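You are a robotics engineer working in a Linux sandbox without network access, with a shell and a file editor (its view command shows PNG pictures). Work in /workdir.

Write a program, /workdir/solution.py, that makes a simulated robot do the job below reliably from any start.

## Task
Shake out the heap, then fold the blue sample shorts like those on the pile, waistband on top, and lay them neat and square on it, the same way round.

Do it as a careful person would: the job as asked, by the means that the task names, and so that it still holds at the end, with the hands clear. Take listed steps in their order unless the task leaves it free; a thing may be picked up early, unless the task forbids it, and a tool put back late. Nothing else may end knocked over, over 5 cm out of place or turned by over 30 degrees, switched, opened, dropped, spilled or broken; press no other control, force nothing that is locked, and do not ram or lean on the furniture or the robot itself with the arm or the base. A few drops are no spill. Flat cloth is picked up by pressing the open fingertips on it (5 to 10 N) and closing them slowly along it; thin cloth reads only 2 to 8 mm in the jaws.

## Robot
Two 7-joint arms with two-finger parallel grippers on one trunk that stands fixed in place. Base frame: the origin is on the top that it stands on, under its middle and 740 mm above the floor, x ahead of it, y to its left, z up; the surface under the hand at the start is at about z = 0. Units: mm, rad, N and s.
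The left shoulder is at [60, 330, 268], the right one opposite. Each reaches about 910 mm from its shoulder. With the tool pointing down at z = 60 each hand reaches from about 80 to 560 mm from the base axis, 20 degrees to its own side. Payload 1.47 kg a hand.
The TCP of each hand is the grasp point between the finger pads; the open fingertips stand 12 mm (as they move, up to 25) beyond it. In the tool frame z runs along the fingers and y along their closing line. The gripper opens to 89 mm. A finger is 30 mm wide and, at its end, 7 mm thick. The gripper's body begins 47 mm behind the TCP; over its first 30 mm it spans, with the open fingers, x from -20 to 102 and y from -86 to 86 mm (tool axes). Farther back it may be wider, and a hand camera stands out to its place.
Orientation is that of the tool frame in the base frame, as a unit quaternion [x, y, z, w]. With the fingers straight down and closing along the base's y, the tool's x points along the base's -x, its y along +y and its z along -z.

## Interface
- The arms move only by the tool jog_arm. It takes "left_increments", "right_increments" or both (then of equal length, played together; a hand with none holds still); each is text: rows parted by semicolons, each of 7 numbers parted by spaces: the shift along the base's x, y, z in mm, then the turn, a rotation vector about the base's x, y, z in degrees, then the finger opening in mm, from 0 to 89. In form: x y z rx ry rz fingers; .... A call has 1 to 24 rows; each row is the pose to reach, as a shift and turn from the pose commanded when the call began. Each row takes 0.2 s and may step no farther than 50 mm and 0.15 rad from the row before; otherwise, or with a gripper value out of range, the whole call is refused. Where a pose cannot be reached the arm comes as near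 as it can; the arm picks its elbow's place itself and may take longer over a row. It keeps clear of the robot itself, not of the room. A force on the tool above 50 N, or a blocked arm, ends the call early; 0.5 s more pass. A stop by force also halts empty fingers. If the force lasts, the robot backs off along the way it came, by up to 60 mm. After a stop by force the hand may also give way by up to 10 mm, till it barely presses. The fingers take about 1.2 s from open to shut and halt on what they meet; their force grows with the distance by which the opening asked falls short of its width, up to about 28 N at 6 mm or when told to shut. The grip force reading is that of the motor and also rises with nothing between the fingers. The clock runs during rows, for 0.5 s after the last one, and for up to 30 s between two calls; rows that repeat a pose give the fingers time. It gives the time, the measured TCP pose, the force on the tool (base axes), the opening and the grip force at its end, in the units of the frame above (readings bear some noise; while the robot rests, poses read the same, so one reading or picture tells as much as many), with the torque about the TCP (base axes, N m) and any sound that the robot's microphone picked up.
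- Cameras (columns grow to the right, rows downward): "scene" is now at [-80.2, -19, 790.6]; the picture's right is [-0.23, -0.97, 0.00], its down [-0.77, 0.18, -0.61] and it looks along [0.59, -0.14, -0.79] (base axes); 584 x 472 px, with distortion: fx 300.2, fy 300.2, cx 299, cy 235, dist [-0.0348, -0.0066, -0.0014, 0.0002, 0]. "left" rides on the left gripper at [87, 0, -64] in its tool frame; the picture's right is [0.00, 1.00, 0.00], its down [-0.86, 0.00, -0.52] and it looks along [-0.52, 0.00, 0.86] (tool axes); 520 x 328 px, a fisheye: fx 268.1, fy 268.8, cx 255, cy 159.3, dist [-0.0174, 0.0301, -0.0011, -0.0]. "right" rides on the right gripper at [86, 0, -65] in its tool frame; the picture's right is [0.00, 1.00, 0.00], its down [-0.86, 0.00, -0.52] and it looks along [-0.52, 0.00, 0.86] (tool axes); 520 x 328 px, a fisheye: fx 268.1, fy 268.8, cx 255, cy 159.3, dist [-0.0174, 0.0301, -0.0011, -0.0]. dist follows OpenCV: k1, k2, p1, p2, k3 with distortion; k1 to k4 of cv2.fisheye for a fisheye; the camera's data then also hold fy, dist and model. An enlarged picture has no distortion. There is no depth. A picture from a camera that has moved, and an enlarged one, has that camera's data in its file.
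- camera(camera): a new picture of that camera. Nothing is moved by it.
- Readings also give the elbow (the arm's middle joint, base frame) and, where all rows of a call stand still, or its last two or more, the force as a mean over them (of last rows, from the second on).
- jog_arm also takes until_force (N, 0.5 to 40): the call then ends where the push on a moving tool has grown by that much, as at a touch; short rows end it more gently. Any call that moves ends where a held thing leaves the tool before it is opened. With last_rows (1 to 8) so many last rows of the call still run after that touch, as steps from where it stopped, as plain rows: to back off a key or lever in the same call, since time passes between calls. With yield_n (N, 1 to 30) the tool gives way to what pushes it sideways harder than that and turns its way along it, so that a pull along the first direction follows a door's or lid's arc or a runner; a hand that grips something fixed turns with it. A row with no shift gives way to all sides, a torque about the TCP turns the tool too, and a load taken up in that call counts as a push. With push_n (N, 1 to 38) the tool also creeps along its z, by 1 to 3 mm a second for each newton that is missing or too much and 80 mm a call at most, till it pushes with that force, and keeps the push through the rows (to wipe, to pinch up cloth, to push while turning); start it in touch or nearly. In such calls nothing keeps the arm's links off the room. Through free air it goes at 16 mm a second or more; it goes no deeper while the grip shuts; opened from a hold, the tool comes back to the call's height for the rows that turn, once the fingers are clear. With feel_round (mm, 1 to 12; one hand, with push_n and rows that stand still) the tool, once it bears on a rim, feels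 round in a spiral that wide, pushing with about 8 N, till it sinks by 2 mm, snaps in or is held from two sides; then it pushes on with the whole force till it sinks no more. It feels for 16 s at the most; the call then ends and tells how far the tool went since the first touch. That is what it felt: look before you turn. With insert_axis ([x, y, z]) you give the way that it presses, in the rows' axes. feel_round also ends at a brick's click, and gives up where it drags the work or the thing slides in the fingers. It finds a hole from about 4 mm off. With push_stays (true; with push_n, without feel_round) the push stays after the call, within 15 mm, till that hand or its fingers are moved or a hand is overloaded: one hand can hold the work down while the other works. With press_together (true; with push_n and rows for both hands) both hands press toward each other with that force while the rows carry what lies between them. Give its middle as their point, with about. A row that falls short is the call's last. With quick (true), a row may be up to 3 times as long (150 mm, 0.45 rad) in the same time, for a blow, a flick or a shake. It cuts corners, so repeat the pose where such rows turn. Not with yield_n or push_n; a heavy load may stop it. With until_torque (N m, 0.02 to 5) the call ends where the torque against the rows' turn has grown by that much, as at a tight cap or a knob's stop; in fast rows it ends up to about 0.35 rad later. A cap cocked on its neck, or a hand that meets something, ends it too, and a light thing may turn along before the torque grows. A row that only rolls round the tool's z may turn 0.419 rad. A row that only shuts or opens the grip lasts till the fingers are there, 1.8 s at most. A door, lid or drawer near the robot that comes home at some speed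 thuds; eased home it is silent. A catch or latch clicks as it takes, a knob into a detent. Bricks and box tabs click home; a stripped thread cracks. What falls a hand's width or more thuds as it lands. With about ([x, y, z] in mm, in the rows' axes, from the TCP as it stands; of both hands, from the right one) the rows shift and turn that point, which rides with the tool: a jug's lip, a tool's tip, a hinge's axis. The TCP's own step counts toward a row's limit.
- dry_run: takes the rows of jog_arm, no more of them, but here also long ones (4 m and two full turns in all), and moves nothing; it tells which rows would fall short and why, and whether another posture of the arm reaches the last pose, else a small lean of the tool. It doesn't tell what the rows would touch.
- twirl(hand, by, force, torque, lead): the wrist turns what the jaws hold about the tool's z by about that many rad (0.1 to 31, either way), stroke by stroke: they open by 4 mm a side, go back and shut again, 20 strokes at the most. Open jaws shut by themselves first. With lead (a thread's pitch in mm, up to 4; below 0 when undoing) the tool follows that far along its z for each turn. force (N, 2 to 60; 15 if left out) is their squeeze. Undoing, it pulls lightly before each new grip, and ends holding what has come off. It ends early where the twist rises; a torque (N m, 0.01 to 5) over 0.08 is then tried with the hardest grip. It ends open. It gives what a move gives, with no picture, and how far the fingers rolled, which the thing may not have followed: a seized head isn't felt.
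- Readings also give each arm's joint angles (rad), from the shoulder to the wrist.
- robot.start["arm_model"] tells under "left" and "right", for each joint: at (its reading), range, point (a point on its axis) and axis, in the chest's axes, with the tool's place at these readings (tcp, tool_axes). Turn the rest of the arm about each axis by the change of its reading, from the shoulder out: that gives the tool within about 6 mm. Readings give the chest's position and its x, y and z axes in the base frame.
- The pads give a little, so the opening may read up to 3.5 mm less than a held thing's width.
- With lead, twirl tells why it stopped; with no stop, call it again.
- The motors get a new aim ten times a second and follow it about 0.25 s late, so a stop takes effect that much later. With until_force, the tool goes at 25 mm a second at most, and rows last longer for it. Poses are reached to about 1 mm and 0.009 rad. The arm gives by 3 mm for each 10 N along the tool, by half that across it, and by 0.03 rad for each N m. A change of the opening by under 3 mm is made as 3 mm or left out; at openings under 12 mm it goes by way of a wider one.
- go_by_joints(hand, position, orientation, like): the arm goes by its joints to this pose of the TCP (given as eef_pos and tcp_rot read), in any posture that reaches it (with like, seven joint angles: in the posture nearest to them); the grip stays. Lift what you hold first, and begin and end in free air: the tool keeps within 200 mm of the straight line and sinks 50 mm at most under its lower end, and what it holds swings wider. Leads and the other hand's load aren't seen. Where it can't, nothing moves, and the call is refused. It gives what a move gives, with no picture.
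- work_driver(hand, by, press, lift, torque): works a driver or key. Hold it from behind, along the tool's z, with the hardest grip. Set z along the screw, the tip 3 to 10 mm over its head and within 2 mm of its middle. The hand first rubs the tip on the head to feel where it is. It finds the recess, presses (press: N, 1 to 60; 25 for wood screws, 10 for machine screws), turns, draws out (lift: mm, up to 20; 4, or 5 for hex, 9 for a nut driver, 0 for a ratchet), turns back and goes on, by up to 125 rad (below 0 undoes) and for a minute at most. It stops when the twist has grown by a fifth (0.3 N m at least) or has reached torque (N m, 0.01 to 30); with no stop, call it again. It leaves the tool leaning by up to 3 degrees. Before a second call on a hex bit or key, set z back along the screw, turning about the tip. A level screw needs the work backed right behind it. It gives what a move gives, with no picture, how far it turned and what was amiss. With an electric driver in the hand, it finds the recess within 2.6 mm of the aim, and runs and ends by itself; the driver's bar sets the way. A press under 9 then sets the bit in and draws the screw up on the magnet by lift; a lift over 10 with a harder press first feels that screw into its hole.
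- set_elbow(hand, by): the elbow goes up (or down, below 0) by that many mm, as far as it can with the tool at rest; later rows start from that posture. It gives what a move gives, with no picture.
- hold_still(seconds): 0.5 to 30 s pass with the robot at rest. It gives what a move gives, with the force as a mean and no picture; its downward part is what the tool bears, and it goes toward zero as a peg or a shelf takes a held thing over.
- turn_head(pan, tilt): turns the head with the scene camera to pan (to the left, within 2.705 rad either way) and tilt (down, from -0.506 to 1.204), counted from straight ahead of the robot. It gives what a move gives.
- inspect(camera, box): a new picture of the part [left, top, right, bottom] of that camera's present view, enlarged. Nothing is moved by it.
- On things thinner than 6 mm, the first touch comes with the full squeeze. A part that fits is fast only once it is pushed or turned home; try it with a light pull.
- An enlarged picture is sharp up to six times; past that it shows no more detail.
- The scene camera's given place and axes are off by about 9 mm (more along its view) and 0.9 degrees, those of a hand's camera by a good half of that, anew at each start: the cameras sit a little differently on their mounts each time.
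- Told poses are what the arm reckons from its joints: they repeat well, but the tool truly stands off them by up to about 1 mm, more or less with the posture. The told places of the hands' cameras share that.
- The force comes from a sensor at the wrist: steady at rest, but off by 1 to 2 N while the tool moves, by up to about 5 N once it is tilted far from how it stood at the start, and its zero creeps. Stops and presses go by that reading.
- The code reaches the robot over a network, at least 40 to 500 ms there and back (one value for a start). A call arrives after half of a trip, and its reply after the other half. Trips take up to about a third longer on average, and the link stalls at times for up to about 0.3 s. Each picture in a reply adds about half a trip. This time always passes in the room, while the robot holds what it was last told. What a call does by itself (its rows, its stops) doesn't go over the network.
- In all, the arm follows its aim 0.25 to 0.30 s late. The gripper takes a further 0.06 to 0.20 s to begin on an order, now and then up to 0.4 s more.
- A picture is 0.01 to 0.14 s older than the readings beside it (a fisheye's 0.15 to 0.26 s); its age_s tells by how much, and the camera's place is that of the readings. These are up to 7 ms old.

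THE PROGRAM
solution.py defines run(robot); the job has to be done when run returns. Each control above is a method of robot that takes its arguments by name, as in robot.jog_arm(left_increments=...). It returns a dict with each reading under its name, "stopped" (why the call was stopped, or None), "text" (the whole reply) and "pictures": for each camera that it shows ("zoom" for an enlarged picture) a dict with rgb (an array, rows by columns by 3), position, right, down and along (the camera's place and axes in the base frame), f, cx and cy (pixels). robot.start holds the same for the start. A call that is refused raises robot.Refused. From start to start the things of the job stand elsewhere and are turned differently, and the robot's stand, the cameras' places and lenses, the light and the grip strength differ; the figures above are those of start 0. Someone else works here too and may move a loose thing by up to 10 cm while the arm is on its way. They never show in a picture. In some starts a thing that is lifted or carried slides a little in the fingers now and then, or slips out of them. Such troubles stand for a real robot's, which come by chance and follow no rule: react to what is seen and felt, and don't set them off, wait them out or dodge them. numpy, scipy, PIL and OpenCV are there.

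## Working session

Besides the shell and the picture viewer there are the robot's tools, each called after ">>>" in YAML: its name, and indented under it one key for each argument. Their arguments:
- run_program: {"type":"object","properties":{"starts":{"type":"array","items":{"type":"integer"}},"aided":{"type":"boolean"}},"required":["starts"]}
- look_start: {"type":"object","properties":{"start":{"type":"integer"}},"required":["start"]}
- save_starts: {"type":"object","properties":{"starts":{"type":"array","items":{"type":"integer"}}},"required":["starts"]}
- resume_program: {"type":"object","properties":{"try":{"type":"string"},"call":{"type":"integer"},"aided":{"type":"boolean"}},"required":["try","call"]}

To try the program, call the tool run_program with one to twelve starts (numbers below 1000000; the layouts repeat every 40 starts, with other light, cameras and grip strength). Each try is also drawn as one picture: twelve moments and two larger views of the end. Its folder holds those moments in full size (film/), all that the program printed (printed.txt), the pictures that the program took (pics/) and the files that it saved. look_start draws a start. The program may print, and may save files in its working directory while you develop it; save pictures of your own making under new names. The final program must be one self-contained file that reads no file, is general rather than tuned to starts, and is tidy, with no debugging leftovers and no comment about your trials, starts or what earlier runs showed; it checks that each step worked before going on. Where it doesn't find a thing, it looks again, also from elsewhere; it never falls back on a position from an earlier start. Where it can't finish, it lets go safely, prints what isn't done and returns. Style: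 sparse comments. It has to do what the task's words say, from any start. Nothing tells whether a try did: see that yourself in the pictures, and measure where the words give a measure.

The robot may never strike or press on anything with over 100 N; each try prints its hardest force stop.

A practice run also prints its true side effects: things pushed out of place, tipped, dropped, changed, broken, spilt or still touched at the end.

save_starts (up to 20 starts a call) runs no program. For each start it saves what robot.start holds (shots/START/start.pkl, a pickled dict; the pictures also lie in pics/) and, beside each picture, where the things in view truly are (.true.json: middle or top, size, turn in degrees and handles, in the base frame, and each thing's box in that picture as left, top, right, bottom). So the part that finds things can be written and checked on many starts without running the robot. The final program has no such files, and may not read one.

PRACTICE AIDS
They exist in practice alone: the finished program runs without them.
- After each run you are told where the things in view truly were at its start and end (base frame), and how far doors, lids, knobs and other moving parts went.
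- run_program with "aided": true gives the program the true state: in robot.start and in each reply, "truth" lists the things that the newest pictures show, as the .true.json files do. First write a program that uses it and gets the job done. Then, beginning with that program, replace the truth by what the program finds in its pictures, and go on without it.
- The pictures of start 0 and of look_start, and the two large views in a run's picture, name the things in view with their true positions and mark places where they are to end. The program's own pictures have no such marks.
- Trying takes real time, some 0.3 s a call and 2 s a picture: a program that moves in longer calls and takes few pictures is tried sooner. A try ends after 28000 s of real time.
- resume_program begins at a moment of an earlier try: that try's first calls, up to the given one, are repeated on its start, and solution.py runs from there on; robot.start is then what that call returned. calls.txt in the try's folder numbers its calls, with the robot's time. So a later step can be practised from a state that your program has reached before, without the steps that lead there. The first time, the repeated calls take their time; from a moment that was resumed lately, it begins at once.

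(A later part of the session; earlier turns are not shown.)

View /workdir/tmp/a.jpg

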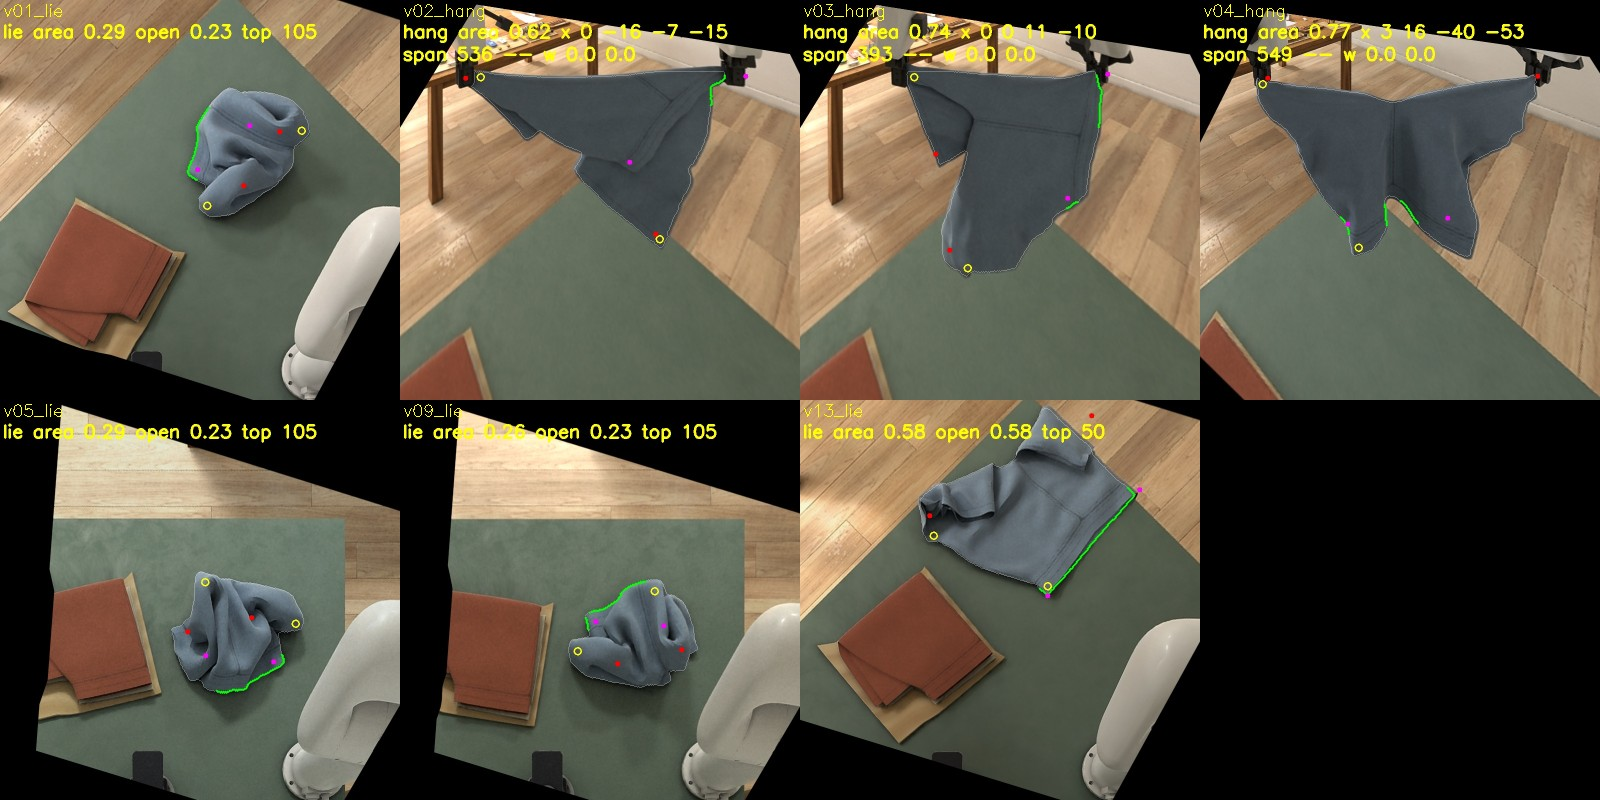

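```bash
cd /workdir; ls; ls src tmp; wc -l src/*; cat build.sh; cat src/a_geom.py src/dev.py
```

```text
__pycache__
build.sh
pics
runs
shots
solution.py
src
start0
tmp
src:
a_geom.py
b_vision.py
c_motion.py
d_room.py
dev.py
e_job.py

tmp:
a.jpg
col.py
geo.py
kin.py
lay.py
lib0.py
lib1.py
lw.py
m0.jpg
m12.jpg
m2.py
m24.jpg
m36.jpg
mo.py
mont.py
o
off.py
p1.py
rv.py
t1.py
t2.py
t3.py
t4.py
wb.py
   62 src/a_geom.py
  279 src/b_vision.py
  199 src/c_motion.py
   77 src/d_room.py
   61 src/dev.py
  118 src/e_job.py
  796 total
#!/bin/bash
# usage: build.sh [extra files...]  (dev build)
cd /workdir; cat src/a_geom.py src/dev.py src/b_vision.py src/c_motion.py src/d_room.py src/e_job.py "$@" > solution.py; python3 -m py_compile solution.py
"""Shake out the blue shorts, fold them like those on the pile and lay them on it."""
import cv2
import numpy as np
from scipy.ndimage import map_coordinates, maximum_filter1d, minimum_filter1d
from scipy.optimize import least_squares, minimize
from scipy.spatial.transform import Rotation as Rot

HANDS = ('left', 'right')
SIDES = (('left', 1), ('right', -1))
OTHER = {'left': 'right', 'right': 'left'}
SHOULDER = {'left': np.array([60., 330., 268.]), 'right': np.array([60., -330., 268.])}
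UP = np.array([0., 0., 1.])


class Retry(Exception):
    """A step did not work; the garment has to be taken up again."""


def unit(v):
    v = np.asarray(v, float)
    return v / (np.linalg.norm(v, axis=-1, keepdims=True) + 1e-9)


def at(p, z):
    return np.array([p[0], p[1], z], float)


def gap(p, q):
    return float(np.hypot(p[0] - q[0], p[1] - q[1]))


def heading(v):
    return float(np.degrees(np.arctan2(v[1], v[0])))


def way(degrees):
    return np.array([np.cos(np.radians(degrees)), np.sin(np.radians(degrees)), 0.])


def wrap(angle, period=360):
    return (angle + period / 2) % period - period / 2


def bearing(hand, p):
    return heading(at(p, 0) - SHOULDER[hand])


class Frame:
    """A level frame on the table."""

    def __init__(self, origin, yaw):
        self.origin, self.yaw = at(origin, 0), float(yaw)
        self.x, self.y = way(yaw), way(yaw + 90)

    def point(self, x, y, z=0.):
        return self.origin + x * self.x + y * self.y + z * UP

    def world(self, xy, z=0.):
        return self.origin + np.asarray(xy, float) @ np.array([self.x, self.y]) + z * UP

    def local(self, p):
        return (np.asarray(p, float)[..., :2] - self.origin[:2]) @ np.array([self.x[:2], self.y[:2]]).T


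import time as _time
np.set_printoptions(precision=0, suppress=True, linewidth=250)
_T0 = _time.time()
_N = [0]
_TRUTH = [None]
def log(*a):
    with open('log.txt', 'a') as f: print(*a, file=f)
def log_truth(r):
    for t in r.get('truth', []):
        if 'blue' in t['name']:
            _TRUTH[0] = t
            log('   truth', 'open', t.get('lies_open'), 'top', t.get('top_z'), 'corners', np.array(t['own_corners']).astype(int).tolist(), 'neck', t.get('neck'))
def log_jog(a, goals):
    r = a.last
    for h, (p, q, w) in goals.items():
        f, l = a.stance(h)
        log(h[0], 't%.1f' % r['clock'], p, 'err', a.position(h) - p, 'face', round(f), l[:2], 'F', a.force(h), 'w', a.width(h), 'g', r[h + '_grip_force'],
            'q', ' '.join('%.1f' % v for v in r[h + '_joint angles']), 'el%d' % (a.table.local(r[h + '_elbow'])[1] - a.table.wall) if a.table else '', '%ds' % (_time.time() - _T0))
    ex = [l for l in r['text'].split('\n') if not l.startswith(('left_', 'right_', 'chest', 'head', 'clock', 'left joints', 'right joints', 'stops so', 'hardest', 'truth'))]
    if ex: log('   ', str(ex)[:300])
def held(arms):
    t = arms.last.get('truth') or []
    t = [x for x in t if 'blue' in x['name']] or [_TRUTH[0]]
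    if not t[0]: return '??'
    c = np.array(t[0]['own_corners']); out = ''
    for h in HANDS:
        d = np.linalg.norm(c - arms.position(h), axis=1)
        out += 'HHWW'[np.argmin(d)] if d.min() < 60 else '-'
    return out
def to_map(shape, p):
    S = shape.surface[::2, ::2]; d = np.linalg.norm(S - np.array(p, float), axis=-1)
    return MAP_XY[::2, ::2].reshape(-1, 2)[np.argmin(d)]
def true_band(shape):
    t = _TRUTH[0]
    if not t: return np.zeros(len(shape.edge), bool)
    a, n, b = (to_map(shape, p) for p in (t['own_corners'][2], t['neck'], t['own_corners'][3]))
    line = np.vstack([np.linspace(a, n, 40), np.linspace(n, b, 40)])
    return np.linalg.norm(shape.edge[:, None] - line, axis=-1).min(1) < 22
def snap_shape(shape, name, marks=(), arms=None, lines=()):
    hang = np.ptp(shape.surface[..., 2]) > 200
    S = cv2.resize(shape.surface.astype(np.float32), None, fx=2, fy=2)
    im = sample(shape.cam, shape.cam['rgb'], S)[..., ::-1]
    im = np.clip(im * 150 / max(60, np.percentile(im[im > 0], 80)), 0, 255).astype(np.uint8).copy()
    px = lambda p: (int(p[1] - MAP_LOW[1]), int(p[0] - MAP_LOW[0]))
    for p, b in zip(shape.edge, shape.band): cv2.circle(im, px(p), 2 if b else 0, (0, 255, 0) if b else (255, 255, 255), -1)
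    for p in marks: cv2.circle(im, px(p), 7, (0, 255, 255), 2)
    for l in lines: cv2.polylines(im, [np.array([px(p) for p in l])], True, (255, 255, 0), 1)
    t = _TRUTH[0]; text = name + ' area %.2f' % (shape.area / 147000)
    if t:
        for i, p in enumerate(t['own_corners']): cv2.circle(im, px(to_map(shape, p)), 5, (0, 0, 255) if i < 2 else (255, 0, 255), -1)
        text += ' x ' + ' '.join('%d' % ((np.array(p) - shape.surface[0, 0]) @ unit(np.cross(shape.surface[0, 0] - shape.surface[9, 0], shape.surface[0, 0] - shape.surface[0, 9]))) for p in t['own_corners']) if hang else ' open %.2f top %d' % (t['lies_open'], t['top_z'])
    im = (im[60:860, 300:1100][:, ::-1] if hang else im[200:1000, 200:1000][::-1, ::-1]).copy()
    cv2.putText(im, text, (5, 75), 0, 1.2, (0, 255, 255), 3)
    if arms: cv2.putText(im, 'span %d %s w %.1f %.1f' % (arms.span(), held(arms), arms.width('left'), arms.width('right')), (5, 120), 0, 1.2, (0, 255, 255), 3)
    _N[0] += 1
    cv2.imwrite('v%02d_%s.jpg' % (_N[0], name), im)
    import pickle
    enc = lambda c: {**c, 'rgb': cv2.imencode('.png', c['rgb'])[1]}
    pickle.dump({'cam': enc(shape.cam), 'tiles': [enc(c) for c in shape.tiles], 'truth': t, 'surface': shape.surface[::4, ::4].astype(np.float32), 'mask': np.packbits(shape.mask)}, open('v%02d_%s.pkl' % (_N[0], name), 'wb'))
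```

```bash
cd /workdir; cat src/b_vision.py
```

```text
# ---------------------------------------------------------------- seeing

CELL = 2.0
MAP_LOW = np.array([-200., -700.])
MAP_XY = np.stack(np.mgrid[:560, :650], -1) * CELL + MAP_LOW


def project(cam, points):
    d = np.asarray(points, float) - cam['position']
    x, y, z = (d @ cam[axis] for axis in ('right', 'down', 'along'))
    k = cam.get('dist')
    if cam.get('model') == 'fisheye':
        r = np.hypot(x, y) + 1e-9
        t = np.arctan2(r, z)
        bent = t * np.polyval([*k[3::-1], 1], t * t) / r
        a, b, seen = x * bent, y * bent, t < 1.3
    else:
        a, b = x / np.maximum(z, 1), y / np.maximum(z, 1)
        r2 = a * a + b * b
        seen = (z > 1) & (r2 < 3)
        if k is not None:
            g = 1 + r2 * (k[0] + r2 * (k[1] + r2 * k[4]))
            a, b = (a * g + 2 * k[2] * a * b + k[3] * (r2 + 2 * a * a),
                    b * g + 2 * k[3] * a * b + k[2] * (r2 + 2 * b * b))
    uv = np.stack([cam['f'] * a + cam['cx'], cam.get('fy', cam['f']) * b + cam['cy']], -1)
    return np.where(seen[..., None], uv, -1e4)


def sample(cam, image, points, outside=0.):
    """The image's values at a 2-d array of points in space."""
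    uv = project(cam, points).astype(np.float32)
    return cv2.remap(image.astype(np.float32), uv[..., 0], uv[..., 1], cv2.INTER_LINEAR,
                     borderValue=(outside,) * 4)


def from_above(cam, mask, z):
    return sample(cam, mask, np.dstack([MAP_XY, np.full(MAP_XY.shape[:2], z)])) > 0.5


def remounted(cam, fix):
    """The camera turned by fix[:3] (rad) and shifted by fix[3:]."""
    turn = Rot.from_rotvec(fix[:3])
    axes = {axis: turn.apply(np.array(cam[axis], float)) for axis in ('right', 'down', 'along')}
    return {**cam, **axes, 'position': cam['position'] + fix[3:]}


def chroma(cam):
    rgb = cv2.GaussianBlur(cam['rgb'].astype(np.float32), (0, 0), 1.0) + 3
    return np.log(rgb[..., [0, 2]] / rgb[..., [1]])


def table_colour(cam):
    near = np.stack(np.mgrid[-50:400:5, -250:200:5, 0:1], -1)[:, :, 0]
    values = sample(cam, chroma(cam), near, np.nan).reshape(-1, 2)
    values = values[np.isfinite(values).all(1) & (values.sum(1) < -0.08) & (values[:, 0] < 0.03)]
    return np.median(values, 0)


def colours(cam, tint):
    """Masks of blue cloth, bare table and red cloth, told by their hue relative to the table's."""
    red, blue = np.moveaxis(chroma(cam) - tint, -1, 0)
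    cool = red < 0.06
    return cool & (blue > 0.115), cool & (blue <= 0.115), (red > 0.45) & (blue > -0.27)


def disc(radius):
    n = 2 * int(round(radius / CELL)) + 1
    return cv2.getStructuringElement(cv2.MORPH_ELLIPSE, (n, n))


def largest(mask):
    mask = cv2.morphologyEx(mask.astype(np.uint8), cv2.MORPH_OPEN, disc(2))
    mask = cv2.morphologyEx(mask, cv2.MORPH_CLOSE, disc(4))
    count, labels, stats, _ = cv2.connectedComponentsWithStats(mask)
    return labels == 1 + np.argmax(stats[1:, 4]) if count > 1 else mask > 0


def outline(mask):
    """The outer contour, anticlockwise from above, in the base frame."""
    contours, _ = cv2.findContours(mask.astype(np.uint8), cv2.RETR_EXTERNAL, cv2.CHAIN_APPROX_NONE)
    return max(contours, key=cv2.contourArea)[:, 0, ::-1] * CELL + MAP_LOW


def polygon_mask(corners):
    image = np.zeros(MAP_XY.shape[:2], np.uint8)
    cv2.fillPoly(image, [np.round((corners[:, :2] - MAP_LOW) / CELL * 8)[:, ::-1].astype(np.int32)], 1, shift=3)
    return image > 0


def depth_map(mask):
    """Distance to the mask's edge in mm, positive inside."""
    inside, outside = (cv2.distanceTransform(m.astype(np.uint8), cv2.DIST_L2, 5) for m in (mask, ~mask))
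    return (inside - outside - np.where(mask, 0.5, -0.5)) * CELL


def lookup(image, points, cell=CELL):
    ij = (np.asarray(points)[..., :2] - MAP_LOW) / cell
    return map_coordinates(image, ij.reshape(-1, 2).T, float, order=1, mode='nearest').reshape(ij.shape[:-1])


def finger_offset(cam, position, rotation, width):
    """How far, in pixels, the dark fingertips lie from where the camera's data put them."""
    def fingers(back, grow):
        image = np.zeros(cam['rgb'].shape[:2], np.uint8)
        for side in (-1, 1):
            box = [(x, side * y, z) for x in (-15 - grow, 15 + grow) for z in (back, 12 + grow)
                   for y in (width / 2 - grow, width / 2 + 7 + grow)]
            uv = project(cam, position + rotation.apply(box))
            cv2.fillConvexPoly(image, cv2.convexHull((uv * 16).astype(np.int32)), 1, shift=4)
        return image > 0

    inside = fingers(-8, 0)
    around = fingers(0, 4) & ~fingers(-30, 0)
    if not inside.any() or not around.any():
        return None
    kernel = (around / around.sum() - inside / inside.sum()).astype(np.float32)
    rows, cols = np.nonzero(kernel)
    top, left = rows.min(), cols.min()
    grey = cv2.GaussianBlur(cam['rgb'].max(-1).astype(np.float32), (0, 0), 1)
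    light = np.clip(grey / np.percentile(grey, 2), 1.5, 3)
    score = cv2.matchTemplate(light, kernel[top:rows.max() + 1, left:cols.max() + 1], cv2.TM_CCORR)
    row, col = np.unravel_index(np.argmax(score), score.shape)
    return np.array([col - left, row - top], float) if score[row, col] > 0.6 else None


def mount_error(sightings):
    """The turn and shift of the head camera that best explain where known points were seen."""
    def misfit(fix):
        errors = [(project(remounted(cam, fix), p) - uv) * np.linalg.norm(p - cam['position']) / cam['f']
                  for cam, p, uv in sightings]
        return np.concatenate([*errors, fix[:3] / 0.016, fix[3:] / 9])

    fix = np.zeros(6)
    for loss in ('soft_l1', 'cauchy'):
        fix = least_squares(misfit, fix, loss=loss, f_scale=2, x_scale=[0.01] * 3 + [10] * 3).x
    return fix


class Table(Frame):
    """Origin at the far right corner, x along the far edge, y toward the wall behind."""

    def __init__(self, top):
        edge = outline(top)

        def fit(yaw):
            xy = Frame((0, 0), yaw).local(edge)
            low = np.percentile(xy, 3, axis=0)
            return (np.abs(xy - low) < 3).sum(), yaw, low

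        _, yaw, low = max(map(fit, np.arange(60, 165, 0.5)), key=lambda found: found[0])
        super().__init__(Frame((0, 0), yaw).world(low), yaw)
        self.wall = self.local(edge)[:, 1].max()


# Outline of folded shorts seen from above: x toward the side seams, y toward the waistband.
FOLDED = np.array([(-124, -109), (97, -109), (113, -82), (124, 46), (108, 48), (108, 57), (41, 59),
                   (28, 81), (28, 113), (-127, 113)], float)


def along_polygon(corners, step=6):
    ends = np.roll(corners, -1, 0)
    return np.concatenate([np.linspace(a, b, max(1, int(gap(a, b) / step)), endpoint=False)
                           for a, b in zip(corners, ends)])


def fit_folded(mask):
    """The frame in which the mask best matches folded shorts, and the mean misfit in mm."""
    depth = np.minimum(np.abs(depth_map(mask)), 20)
    edge = along_polygon(FOLDED)
    middle = MAP_XY[mask].mean(0)

    def misfit(pose):
        return float(lookup(depth, Frame(pose[:2], pose[2]).world(edge)).mean())

    poses = [(*(middle - Frame((0, 0), yaw).point(-20, -8)[:2]), yaw) for yaw in range(0, 360, 4)]
    pose = np.array(min(poses, key=misfit))
    best = minimize(misfit, pose, method='Nelder-Mead',
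                    options={'initial_simplex': np.vstack([pose, pose + np.diag([5, 5, 3])])})
    return Frame(best.x[:2], best.x[2]), best.fun


class Shape:
    """The blue cloth as it lies on a surface, given as the point in space for each map cell."""

    def __init__(self, eye, surface, allowed):
        cam = self.cam = eye.close_up(surface[::10, ::10][allowed[::10, ::10]])
        self.mask = largest((sample(cam, colours(cam, eye.tint)[0], surface) > 0.5) & allowed)
        self.area = self.mask.sum() * CELL ** 2
        if self.area < 8000:
            raise Retry('the shorts are not in view')
        self.edge = outline(self.mask)
        self.cells = MAP_XY[self.mask]
        round_ = disc(36).astype(np.float32)
        offsets = np.indices(round_.shape) - len(round_) // 2
        fill, *pull = (lookup(cv2.filter2D(self.mask.astype(np.float32), -1, (k / round_.sum()).astype(np.float32)),
                              self.edge) for k in (round_, *(round_ * offsets)))
        self.fill, self.inward = fill, unit(np.column_stack(pull))
        self.corners = np.nonzero((fill == minimum_filter1d(fill, 31, mode='wrap')) & (fill < 0.43))[0]
        self.surface = surface
        self.tiles = eye.tiles(surface[self.mask][::20])
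        self.band = true_band(self)  # DEV

    def waistband(self):
        """Places on the outline of the two ends of the longest stretch of waistband, or None."""
        band = minimum_filter1d(maximum_filter1d(self.band, 25, mode='wrap'), 25, mode='wrap')
        count = len(band)
        starts = np.nonzero(band & ~np.roll(band, 1))[0]
        if not len(starts):
            return None
        first, last = max(((s, s + np.argmin(np.roll(band, -s)) - 1) for s in starts), key=lambda run: run[1] - run[0])
        ends = []
        for end in (first, last):
            near = [c for c in self.corners if abs(wrap(c - end, count)) < 22]
            ends.append(min(near, key=lambda c: self.fill[c]) if near else end % count)
        return ends

    def pairs(self, avoid):
        """Pairs of places on the outline and how little each promises as a hold that opens the cloth."""
        spots = np.union1d(self.corners, np.arange(0, len(self.edge), 12))
        first, second = (spots[k].ravel() for k in np.indices((len(spots),) * 2))
        a, b = self.edge[first], self.edge[second]
        length = np.linalg.norm(b - a, axis=1)
        normal = unit(b - a) @ [[0, 1], [-1, 0]]
        side = self.cells[::40] @ normal.T - (a * normal).sum(1)
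        flap = np.minimum((side > 10).mean(0), (side < -10).mean(0))
        cost = (np.maximum(0, 400 - length) / 4 + np.maximum(0, 190 - length) * 10 + 150 * flap
                + 250 * (np.maximum(self.fill[first], 0.29) + np.maximum(self.fill[second], 0.29) - 0.58))
        if avoid is not None:
            near = [np.linalg.norm(p[:, None] - avoid, axis=-1).min(1) < 80 for p in (a, b)]
            cost += 100 * (near[0] & near[1])
        ends = self.waistband()
        if ends and gap(*self.edge[ends]) > 170:
            first, second = np.append(first, ends), np.append(second, ends[::-1])
            cost = np.append(cost, [-gap(*self.edge[ends]) / 2] * 2)
        return np.column_stack([first, second]), cost


class Eye:
    """The head camera, held in one pose and corrected by where it sees the robot's own fingers."""

    def __init__(self, robot):
        self.robot, self.fix, self.sightings = robot, np.zeros(6), []
        robot.turn_head(pan=-0.3, tilt=0.98)
        self.told = robot.camera(camera='scene')['pictures']['scene']
        self.tint = table_colour(self.told)

    def whole(self):
        return remounted(self.robot.camera(camera='scene')['pictures']['scene'], self.fix)

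    def close_up(self, points, margin=0):
        uv = project(remounted(self.told, self.fix), points)
        size = np.array(self.told['rgb'].shape[1::-1]) - 1
        low = np.clip(uv.min(0) - margin, 0, size - 40)
        high = np.clip(uv.max(0) + margin, low + 40, size)
        reply = self.robot.inspect(camera='scene', box=[int(v) for v in (*low, *high)])
        log_truth(reply)  # DEV
        return remounted(reply['pictures']['zoom'], self.fix)

    def tiles(self, points, zoom=4.5):
        """Close-ups that between them show the points."""
        cam = remounted(self.told, self.fix)
        uv = project(cam, points)
        low, size = uv.min(0), np.ptp(uv, axis=0)
        counts = np.ceil(size * zoom / cam['rgb'].shape[1::-1])
        tile = np.minimum((uv - low) / size * counts, counts - 1).astype(int)
        return [self.close_up(points[(tile == t).all(1)], 5) for t in np.unique(tile, axis=0)]

    def sight_fingers(self, position, rotation, width):
        across, down = self.told['right'], self.told['down']
        cam = self.close_up([position - 110 * across - 90 * down, position + 110 * across + 90 * down])
        offset = finger_offset(cam, position, rotation, width)
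        if offset is not None:
            tips = position + rotation.apply([0, 0, 6])
            self.sightings.append((cam, tips, project(cam, tips) + offset))

    def calibrate(self):
        self.fix = mount_error(self.sightings)
```

```bash
cd /workdir; cat src/c_motion.py src/d_room.py
```

```text
# ---------------------------------------------------------------- moving

UPPER_ARM, FOREARM, TOOL, WRIST_OFFSET = 297.7, 351.2, 247., 76.
WRIST_RANGE = (215., 615.)
WALL_CLEARANCE = 160.
EXTRA_LEANS = np.arange(-60, 61, 1.5)
PARKED = {'left': np.array([450., 420., 380.]), 'right': np.array([640., -440., 380.])}
OPEN = 89


def tool_rotation(face, lean):
    """Fingers down with the hand camera toward face, then tipped by the level vector lean (degrees)."""
    upright = Rot.from_matrix(np.column_stack([way(face), way(face - 90), -UP]))
    return Rot.from_rotvec(np.cross(lean, UP), degrees=True) * upright


def level(x, span, z):
    return {hand: (x, side * span / 2, z) for hand, side in SIDES}


def arm_shape(hand, p, leans):
    """Shoulder-to-wrist distance and place of the raised elbow, for each lean."""
    tilt = np.radians(np.linalg.norm(leans, axis=-1, keepdims=True))
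    pointing = np.sin(tilt) * unit(leans) - np.cos(tilt) * UP
    flange = p - TOOL * pointing - SHOULDER[hand]
    wrist = flange - WRIST_OFFSET * unit(np.cross(pointing, np.cross(UP, flange)))
    length = np.linalg.norm(wrist, axis=-1, keepdims=True)
    bend = np.clip((UPPER_ARM ** 2 + length ** 2 - FOREARM ** 2) / (2 * UPPER_ARM * length), -1, 1)
    rise = np.arcsin(wrist[..., 2:] / length) + np.arccos(bend)
    elbow = np.cos(rise) * unit(wrist * [1, 1, 0]) + np.sin(rise) * UP
    return length[..., 0], SHOULDER[hand] + UPPER_ARM * elbow


class Arms:
    """Both hands, moved through waypoints (position, face, lean, opening); None keeps a value."""

    def __init__(self, robot):
        self.robot, self.last, self.table = robot, robot.start, None
        self.opening = {hand: OPEN for hand in HANDS}

    def position(self, hand):
        return np.array(self.last[hand + '_eef_pos'], float)

    def rotation(self, hand):
        return Rot.from_quat(self.last[hand + '_tcp_rot'])

    def force(self, hand):
        return np.array(self.last[hand + '_contact_force'], float)

    def width(self, hand):
        return self.last[hand + '_width']

    def stance(self, hand):
        x, _, z = self.rotation(hand).as_matrix().T
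        lean = unit(at(z, 0)) * np.degrees(np.arccos(np.clip(-z[2], -1, 1)))
        return heading(Rot.from_rotvec(np.cross(UP, lean), degrees=True).apply(x)), lean

    def leans(self, hand, p, lean=0., along=None):
        """Leans round the wished one, and by how many mm each overstretches the arm or nears the wall."""
        p = np.asarray(p, float)[..., None, :]
        out = unit((p - SHOULDER[hand]) * [1, 1, 0]) if along is None else way(along)
        leans = lean + EXTRA_LEANS[:, None] * out
        length, elbow = arm_shape(hand, p, leans)
        excess = np.abs(length - np.clip(length, *WRIST_RANGE))
        if self.table:
            excess += np.maximum(0, self.table.local(elbow)[..., 1] - self.table.wall + WALL_CLEARANCE) / 2
        return leans, excess + np.maximum(0, np.linalg.norm(leans, axis=-1) - 55) * 10

    def fit_lean(self, hand, p, lean=0., along=None):
        leans, excess = self.leans(hand, p, lean, along)
        return leans[np.argmin(excess + 0.2 * np.abs(EXTRA_LEANS))]

    def strain(self, hand, p):
        """The lean in degrees that places need, with a surcharge next to the robot's own parts."""
        parts = ((SHOULDER[hand], 190 - p[..., 2] / 15), (SHOULDER[OTHER[hand]], 280), (np.zeros(3), 190))
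        crowding = sum(np.maximum(0, room - np.linalg.norm((p - part)[..., :2], axis=-1)) for part, room in parts)
        crowding += np.maximum(0, 160 - p[..., 0])
        return crowding + np.min(6 * self.leans(hand, p)[1] + np.abs(EXTRA_LEANS), axis=-1)

    def jog(self, paths, **options):
        """Plays rows (position, rotation, opening); False if the arms did not get through them."""
        for first in range(0, len(next(iter(paths.values()))), 24):
            rows = {}
            for hand, path in paths.items():
                origin, back = self.position(hand), self.rotation(hand).inv()
                part = path[first:first + 24]
                rows[hand + '_increments'] = ';'.join(
                    ' '.join(f'{v:.2f}' for v in (*(p - origin), *(q * back).as_rotvec(degrees=True), w))
                    for p, q, w in part)
                self.opening[hand] = part[-1][2]
            self.last = self.robot.jog_arm(**rows, **options)
            log_jog(self, {h: path[first:first + 24][-1] for h, path in paths.items()})  # DEV
            if self.last['stopped'] or 'out of reach' in self.last['text']:
                return False
        return True

    def move(self, routes, step=45, hold=0, **options):
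        """Moves the hands together, each through its list of waypoints, by step mm a row."""
        quick = step > 48
        now = {h: (self.position(h), *self.stance(h), self.opening[h]) for h in routes}
        paths = {h: [(now[h][0], self.rotation(h), now[h][3])] for h in routes}
        for leg in zip(*routes.values()):
            goal = {}
            for h, waypoint in zip(routes, leg):
                p, face, lean, w = (old if new is None else new for old, new in zip(now[h], waypoint))
                out = bearing(h, now[h][0])
                now[h] = (now[h][0], out + wrap(now[h][1] - out), *now[h][2:])
                out += wrap(bearing(h, p) - out)
                goal[h] = (np.array(p, float), out + wrap(face - out), self.fit_lean(h, p, lean), w)
            count = 1 + int(max(np.linalg.norm(goal[h][0] - now[h][0]) for h in routes) / step - 0.01)
            for t in np.arange(1, count + 1) / count:
                steps = {}
                for h in routes:
                    p, face, lean = (a + (b - a) * t for a, b in zip(now[h][:3], goal[h][:3]))
                    turned = tool_rotation(face, self.fit_lean(h, p, lean))
                    steps[h] = p - paths[h][-1][0], (turned * paths[h][-1][1].inv()).as_rotvec()
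                parts = 1 + int(max(np.linalg.norm(turn) for _, turn in steps.values()) / (0.4 if quick else 0.135))
                for h, (shift, turn) in steps.items():
                    p, q, _ = paths[h][-1]
                    paths[h] += [(p + shift * u, Rot.from_rotvec(turn * u) * q, goal[h][3])
                                 for u in np.arange(1, parts + 1) / parts]
            now = goal
        if quick:
            options['quick'] = True
        return self.jog({h: path[1:] + path[-1:] * hold for h, path in paths.items()}, **options)

    def set_opening(self, hands, opening):
        self.jog({h: [(self.position(h), self.rotation(h), opening)] for h in hands})

    def unwind(self, hand, p):
        """Goes by the joints to an upright pose with the elbow on top and the wrist mid-range."""
        out = bearing(hand, p)
        swing = np.radians(out) * (1 if hand == 'right' else -1)
        self.last = self.robot.go_by_joints(
            hand=hand, position=[float(v) for v in p], like=[swing, 0, 0, 1.7, 0, 1.2, 0],
            orientation=[float(v) for v in tool_rotation(out, np.zeros(3)).as_quat()])

    def park(self, hands=HANDS):
        self.move({h: [(at(self.position(h), max(190, self.position(h)[2])), None, None, None),
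                       (PARKED[h], bearing(h, PARKED[h]), 0, OPEN)] for h in hands}, step=120, hold=1)

    def span(self):
        return gap(self.position('left'), self.position('right'))

    def across(self, place, stations, **options):
        """Carries with both hands through stations {hand: (x, y, z)}, the grips turning with their line."""
        line = heading(self.position('left') - self.position('right'))
        routes = {hand: [] for hand in HANDS}
        for station in stations:
            points = {hand: place.point(*station[hand]) for hand in HANDS}
            turn = wrap(heading(points['left'] - points['right']) - line)
            for hand, p in points.items():
                before, after = bearing(hand, self.position(hand)), bearing(hand, p)
                twist = wrap(self.stance(hand)[0] - before) + turn - wrap(after - before)
                routes[hand].append((p, after + np.clip(twist, -150, 150), 0, 0))
        return self.carry(routes, **options)

    def pinch(self, spots, opening=44):
        """Presses each hand's fingertips on its spot (position, heading of the ridge) and closes them."""
        routes = {}
        for hand, (p, ridge) in spots.items():
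            face = bearing(hand, p) + wrap(ridge - bearing(hand, p), 180)
            lean = self.fit_lean(hand, p + 30 * UP, along=face)
            routes[hand] = [(p + z * UP, face, lean, opening) for z in (150, 70, 30)]
        self.move({hand: route[:2] for hand, route in routes.items()}, step=100, hold=1)
        if not self.move({hand: route[2:] for hand, route in routes.items()}, step=20):
            raise Retry('a hand did not get to the cloth')
        widths = [opening] * 4 + list(np.linspace(opening, 0, 7)[1:]) + [0, 0]
        self.jog({h: [(self.position(h), self.rotation(h), w) for w in widths] for h in spots}, push_n=7)
        self.check_hold(spots)

    def check_hold(self, hands):
        if any(self.width(hand) < 0.6 for hand in hands):
            raise Retry('the cloth is not in the fingers')

    def carry(self, routes, **options):
        done = self.move(routes, **options)
        self.check_hold(routes)
        return done

    def shake(self, hands, across):
        swings = [(-45, -80), (45, 0), (-45, -80), (45, 0), (0, -80), (0, 0), (0, 0), (0, 0)]
        self.jog({h: [(self.position(h) + x * across + z * UP, self.rotation(h), 0) for x, z in swings]
                  for h in hands}, quick=True)
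        self.check_hold(hands)

    def stretch(self, span):
        """Draws the hands apart to the span, or till the cloth is taut; returns the span left."""
        line = self.position('left') - self.position('right')
        extra = (span - np.linalg.norm(line)) / 2 * unit(line)
        self.carry({h: [(self.position(h) + side * extra, None, None, 0)] for h, side in SIDES},
                   step=10, until_force=5)
        return self.span()

    def let_go(self, hands):
        self.set_opening(hands, 50)
        self.park(hands)


# ---------------------------------------------------------------- choosing places

PILE_TOP = 38.


def arm_gap(left, right):
    """The least distance, seen from above, between the two forearms with the hands at these places."""
    arms = [p[..., None, :] + np.array([0, 70, 140, 210])[:, None] * unit(SHOULDER[hand][:2] - p)[..., None, :]
            for hand, p in zip(HANDS, (left, right))]
    return np.linalg.norm(arms[0][..., None, :] - arms[1][..., None, :, :], axis=-1).min((-1, -2))


class Room:
    """Where on the table there is space, and how hard each hand has to lean to get there."""
    STEP = 40

    def __init__(self, arms, bare, pile):
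        self.arms, self.efforts = arms, {}
        xy = arms.table.local(MAP_XY)
        top = (xy > 0).all(-1) & (xy[..., 1] < arms.table.wall)
        self.top = depth_map(top)
        self.bare = depth_map(top & bare)
        self.pile = depth_map(polygon_mask(pile.world(FOLDED)))
        self.even = np.maximum(self.bare, self.pile - 10)
        self.ground = PILE_TOP * np.clip(1 + self.pile / 45, 0, 1)

    def effort(self, hand, z, points):
        z = 50 * round(z / 50)
        if (hand, z) not in self.efforts:
            stride = int(self.STEP / CELL)
            grid = MAP_XY[::stride, ::stride]
            self.efforts[hand, z] = self.arms.strain(hand, np.dstack([grid, np.full(grid.shape[:2], z)]))
        return lookup(self.efforts[hand, z], points, self.STEP)

    def pinch_cost(self, hand, points, margin=30):
        return (np.maximum(0, margin - lookup(self.even, points)) ** 2 / 15 + 15 * (lookup(self.pile, points) > 0)
                + self.effort(hand, 0, points) ** 2 / 15)

    def pair_cost(self, left, right, margin=30):
        return (self.pinch_cost('left', left, margin) + self.pinch_cost('right', right, margin)
                + np.maximum(0, 200 - arm_gap(left, right)) ** 2 / 10)

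    def cost(self, origins, yaw, cloth=(), pair=(), holds=(), under=()):
        def spots(xy):
            return origins + Frame((0, 0), yaw).world(xy[:2])[:2]

        total = np.zeros(origins.shape[:-1])
        if len(cloth):
            points = np.array([spots(xy) for xy in cloth])
            total += (60 * np.clip(0.5 - lookup(self.top, points) / 50, 0, 1).mean(0)) ** 2
            total += 60 * (lookup(self.bare, points) < 0).mean(0)
        for xy in under:
            total += np.maximum(0, 200 - lookup(self.bare, spots(xy))) / 5
        if len(pair):
            a, b = map(spots, pair)
            total += np.minimum(self.pair_cost(a, b, 55), self.pair_cost(b, a, 55))
        for station in holds:
            for hand, (*xy, z) in station.items():
                effort = self.effort(hand, z, spots(xy))
                total += effort ** 2 / 100 + np.maximum(0, effort - 40) ** 2 / 3
        return total

    def arrange(self, options):
        """Picks among (tag, yaw, surcharge, needs) the cheapest, and its frame.

        needs lists, in that frame, points of lying cloth, a pair of points to be pinched afterwards,
        stations {hand: (x, y, z)} that the hands pass through, and points where cloth might drop."""
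        origins = np.stack(np.mgrid[130:800:15, -500:130:15], -1).astype(float)
        best = (np.inf,)
        for tag, yaw, surcharge, needs in options:
            total = self.cost(origins, yaw, **needs) + surcharge
            if total.min() < best[0]:
                best = total.min(), tag, Frame(origins.reshape(-1, 2)[np.argmin(total)], yaw)
        log('arrange', round(best[0]), str(best[1])[:3], best[2].origin, best[2].yaw)  # DEV
        return best[1:]
```

```bash
cd /workdir; cat src/e_job.py; cat tmp/off.py tmp/t1.py tmp/wb.py tmp/mo.py
```

```text
# ---------------------------------------------------------------- the job

INSET = 16          # how far inside a corner the fingers close
LOW = 30            # height of the hands when they put cloth down


class Job:
    def __init__(self, robot):
        self.robot, self.arms = robot, Arms(robot)

    def get_ready(self):
        arms = self.arms
        arms.unwind('left', (450, 300, 300))
        start, rotation = arms.position('right'), arms.rotation('right')
        clear = np.array([600., -400., 330.])
        arms.jog({'right': [(start + (clear - start) * t, rotation, OPEN) for t in (1 / 3, 2 / 3, 1, 1)]}, quick=True)
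        arms.unwind('right', clear)
        self.eye = Eye(self.robot)
        for spots in (((560, 20, 190), (560, -330, 190)), ((430, 250, 170), (430, -150, 220)), PARKED.values()):
            arms.move({h: [(p, bearing(h, p), 0, OPEN)] for h, p in zip(HANDS, spots)}, step=120, hold=2)
            for hand in HANDS:
                self.eye.sight_fingers(arms.position(hand), arms.rotation(hand), arms.width(hand))
        self.eye.calibrate()
        log('fix', np.degrees(self.eye.fix[:3]) * 10, self.eye.fix[3:], len(self.eye.sightings))  # DEV
        self.survey()

    def survey(self):
        cam = self.eye.whole()
        blue, green, red = colours(cam, self.eye.tint)
        bare = largest(from_above(cam, green | blue, 0))
        self.arms.table = self.arms.table or Table(bare)
        self.pile, misfit = fit_folded(largest(from_above(cam, red, 34)))
        self.room = Room(self.arms, bare, self.pile)
        log('table', self.arms.table.origin, self.arms.table.yaw, self.arms.table.wall, 'pile', self.pile.origin, self.pile.yaw, misfit)  # DEV

    def lying(self):
        near = (self.room.top > -40) & (MAP_XY[..., 0] > 40) & (np.abs(MAP_XY[..., 1] + 80) < 430)
        return Shape(self.eye, np.dstack([MAP_XY, self.room.ground + 5]), near)

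    def hanging(self, place):
        """The hanging cloth, mapped with x for the depth under the hands and y along their line."""
        depth, y = MAP_XY[..., :1], MAP_XY[..., 1:]
        surface = place.origin + y * place.y + (self.arms.position('left')[2] - depth) * UP
        return Shape(self.eye, surface, ((depth > 0) & (depth < 560) & (np.abs(y) < 340))[..., 0])

    def on_ground(self, xy, z=0.):
        return at(xy, lookup(self.room.ground, at(xy, 0)) + z)

    def take_up(self, shape, avoid):
        """Pinches the most promising pair of places on the outline."""
        away = unit(shape.edge - self.eye.told['position'][:2])
        inset = INSET + 8 * np.maximum(0, -(shape.inward * away).sum(1))
        spots = shape.edge + inset[:, None] * shape.inward
        pairs, cost = shape.pairs(avoid)
        total = cost + self.room.pair_cost(spots[pairs[:, 0]], spots[pairs[:, 1]])
        pair = pairs[np.argmin(total)]
        log('take', 'area', shape.area, 'cost', cost[np.argmin(total)], total.min(), 'best', cost.min())  # DEV
        snap_shape(shape, 'lie', spots[pair])  # DEV
        self.arms.pinch({h: (self.on_ground(spots[i]), heading(shape.inward[i])) for h, i in zip(HANDS, pair)})

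    def hang(self, z, widest):
        """Lifts the cloth with both hands, draws it taut and shakes it; returns the frame under the hands."""
        arms = self.arms
        span = min(arms.span(), widest)
        needs = dict(under=[(0, 0)], holds=[level(45, span + 100, z), level(-45, span + 100, z - 80)])
        _, place = self.room.arrange([(None, yaw, (yaw / 15) ** 2, needs) for yaw in range(-40, 41, 10)])
        arms.carry({h: [(at(arms.position(h), 160), None, None, 0)] for h in HANDS}, step=80)
        arms.across(place, [level(0, span, z)], step=80, hold=1)
        arms.across(place, [level(0, arms.stretch(widest) - 8, z)])
        arms.shake(HANDS, place.x)
        return place

    def lay(self, shape):
        """Draws the hanging cloth onto the table so that the next hold comes to lie within reach."""
        arms = self.arms
        span, length = arms.span(), min(shape.cells[:, 0].max(), 490)
        pairs, cost = shape.pairs(np.array([[0, span / 2], [0, -span / 2]]))
        pair = pairs[np.argmin(cost)]
        pair = shape.edge[pair] + INSET * shape.inward[pair]
        snap_shape(shape, 'hang', pair, arms)  # DEV
        cloth = shape.cells[np.random.default_rng(0).choice(len(shape.cells), 60)]
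        options = []
        for sign in (1, -1):
            stations = [level(-sign * min(length + 20, 370), span, length + 40), level(0, span, LOW)]
            needs = dict(cloth=cloth * [-sign, 1], pair=pair * [-sign, 1], holds=stations)
            options += [(stations, yaw, (yaw / 15) ** 2, needs) for yaw in range(-60, 61, 10)]
        (start, end), place = self.room.arrange(options)
        end = {h: (x, y, self.on_ground(place.point(x, y), z)[2]) for h, (x, y, z) in end.items()}
        arms.across(place, [start], step=70, hold=2)
        arms.across(place, [end], step=55)
        held = np.array([arms.position(h)[:2] for h in HANDS])
        arms.let_go(HANDS)
        return held


def run(robot):
    job = Job(robot)
    job.get_ready()
    arms = job.arms
    avoid = None
    kinds = ''
    for attempt in range(7):
        try:
            shape = job.lying()
            if kinds == 'WW':
                snap_shape(shape, 'flat', [])
                return
            job.take_up(shape, avoid)
            place = job.hang(520, 560)
            shape = job.hanging(place)
            kinds = held(arms)
            log('hang', 'span', round(arms.span()), 'area', shape.area, kinds, arms.width('left'), arms.width('right'))
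            avoid = job.lay(shape)
        except Retry as e:
            log('RETRY', e)
            arms.let_go(HANDS)
import sys,glob,json,os,pickle
src=''.join(open('/workdir/src/'+f).read() for f in ('a_geom.py','dev.py','b_vision.py','c_motion.py','d_room.py','e_job.py'))
exec(src)
def log(*a): print(*a)
def load(p):
    c={k:(np.array(v) if isinstance(v,list) else v) for k,v in json.load(open(p[:-4]+'.json')).items()}; c['rgb']=cv2.imread(p)[:,:,::-1]; return c
def loadv(p):
    c=pickle.load(open(p,'rb')); c['rgb']=cv2.imdecode(c['rgb'],1); return c
def calib(s,use=(0,1,3,4,5)):
    fs=sorted(glob.glob(f'/workdir/runs/012_start{s}/pics/*zoom.png')); lg=json.load(open(f'/workdir/runs/012_start{s}/log.json')); S=[]
    for i,(f,(h,p,q,w)) in enumerate(zip(fs,lg)):
        if i not in use: continue
        c=load(f); p=np.array(p); R=Rot.from_quat(q); o=finger_offset(c,p,R,w)
        if o is not None: S.append((c,p+R.apply([0,0,6]),project(c,p+R.apply([0,0,6]))+o))
    return mount_error(S)
def fake(s):
    class R: start=None
    j=Job(R); sc=remounted(load(sorted(glob.glob(f'/workdir/runs/012_start{s}/pics/*scene.png'))[-1]),calib(s))
    class E:
        tint=table_colour(sc)
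        whole=staticmethod(lambda:sc)
    j.eye=E; j.survey(); j.sc=sc; return j
exec(open('/workdir/tmp/off.py').read())
os.makedirs('/workdir/tmp/o',exist_ok=True); os.chdir('/workdir/tmp/o'); os.system('rm -f v*')
def mk(j,c):
    j.eye.close_up=lambda *a:c; j.eye.tiles=lambda *a:[c]; j.eye.told=c; _TRUTH[0]=c['truth']
for s,f in ((0,'014_start0/v01_heap'),(22,'014_start22/v01_heap'),(3,'014_start3/v01_heap'),(39,'013_start39/v04_hems')):
    print('==',s); j=fake(s); A=j.arms; c=loadv(f'/workdir/runs/{f}.pkl'); mk(j,c)
    A.pinch=lambda sp:print(sp); t=_time.time(); j.take_up(j.lying(),None); print(_time.time()-t)
    for g in ('014_start25/v07_hang','014_start25/v09_hang','014_start0/v09_hang'):
        c=loadv(f'/workdir/runs/{g}.pkl'); mk(j,c); tint=j.eye.tint; j.eye.tint=table_colour(load(sorted(glob.glob('/workdir/runs/'+g.split('/')[0]+'/pics/*scene.png'))[-1]))
        A.position=lambda h:np.array([0,0,c['z']]); A.span=lambda:c['span']; A.width=lambda h:0; A.last={}
        A.across=lambda pl,st,**k:print('    ',[[pl.point(*x[h]).astype(int).tolist() for h in HANDS] for x in st[-1:]]); A.let_go=lambda h:None
        t=_time.time(); j.lay(j.hanging(Frame(*c['place']))); print(_time.time()-t); j.eye.tint=tint
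exec(open('/workdir/tmp/off.py').read())
def tint_of(f):
    d=os.path.dirname(f); sc=load(sorted(glob.glob(d+'/pics/*scene.png'))[0]); return table_colour(sc)
def band_map(cams, mask, z=8, res=0.8):
    pts=MAP_XY[mask]; low=pts.min(0)-20; high=pts.max(0)+20
    grid=np.stack(np.mgrid[low[0]:high[0]:res, low[1]:high[1]:res],-1)
    P=np.dstack([grid,np.full(grid.shape[:2],z)])
    g=np.log(sample(cams[0],cams[0]['rgb'].sum(-1)+10,P,10))
    inside=lookup(depth_map(mask),grid)>3
    g=g.astype(np.float32)
    best=np.zeros(g.shape,np.float32); ang=np.zeros(g.shape,np.float32)
    n=int(14/res); kx,ky=np.mgrid[-n:n+1,-n:n+1]*res
    for a in range(0,180,10):
        d=way(a); u=kx*d[0]+ky*d[1]; v=-kx*d[1]+ky*d[0]
        k=np.exp(-v**2/2/6**2-u**2/2/1.0**2); k/=k.sum()
        s=cv2.filter2D(g,-1,k.astype(np.float32))
        def sh(im,o): 
            return cv2.warpAffine(im,np.float32([[1,0,-o*d[1]/res],[0,1,-o*d[0]/res]]),im.shape[::-1],flags=cv2.INTER_LINEAR)
        def dip(w): return np.where(inside,np.minimum(sh(s,w),sh(s,-w))-s,0)*0.5+np.where(inside,(sh(s,w)+sh(s,-w))/2-s,0)*0.5
        thin=np.clip(dip(2.5),0,0.06)
        for sg in (1,-1):
            for sc in (0.7,0.85,1.0,1.15):
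                m=np.minimum(np.minimum(sh(thin,sg*17*sc)*1.5,np.maximum(thin,sh(thin,sg*0.7))),np.maximum(sh(thin,-sg*5*sc),sh(thin,-sg*6*sc)))
                up=m>best; best[up]=m[up]; ang[up]=a+(0 if sg>0 else 180)
    return grid,g,best,ang
if __name__=='__main__':
    fs=['014_start1/v07_heap','014_start25/v04_tip','014_start13/v01_heap','014_start22/v01_heap','014_start39/v07_heap','014_start3/v02_tip','013_start0/v04_hems','013_start39/v04_hems']
    ims=[]
    for f in fs:
        f='/workdir/runs/'+f+'.pkl'; c=loadv(f); m=largest(from_above(c,colours(c,tint_of(f))[0],8))
        t=_time.time(); grid,g,b,a=band_map([c],m); print(_time.time()-t,b.max())
        hp=np.clip(128+(g-cv2.GaussianBlur(g,(0,0),4))*900,0,255).astype(np.uint8)
        im=cv2.cvtColor(hp,cv2.COLOR_GRAY2BGR); im[b>0.012]=(0,255,255); im[b>0.02]=(0,0,255)
        im=im[::-1,::-1][:480,:480]; ims.append(np.pad(im,((0,480-im.shape[0]),(0,480-im.shape[1]),(0,0))))
    cv2.imwrite('/workdir/tmp/a.jpg',np.vstack([np.hstack(ims[:4]),np.hstack(ims[4:])]),[1,92])
import sys, cv2, numpy as np
# usage: mo.py cols height files...
c=int(sys.argv[1]); H=int(sys.argv[2]); ims=[]
for f in sys.argv[3:]:
    im=cv2.imread(f); im=cv2.resize(im,(int(im.shape[1]*H/im.shape[0]),H),interpolation=cv2.INTER_CUBIC if H>im.shape[0] else cv2.INTER_AREA)
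    cv2.putText(im,f.split('/')[-1][:-4],(3,16),0,0.55,(0,255,255),1); ims.append(im)
rows=[np.hstack(ims[i:i+c]) for i in range(0,len(ims),c)]
W=max(r.shape[1] for r in rows)
cv2.imwrite('/workdir/tmp/a.jpg',np.vstack([np.pad(r,((0,0),(0,W-r.shape[1]),(0,0))) for r in rows]),[1,90])
```

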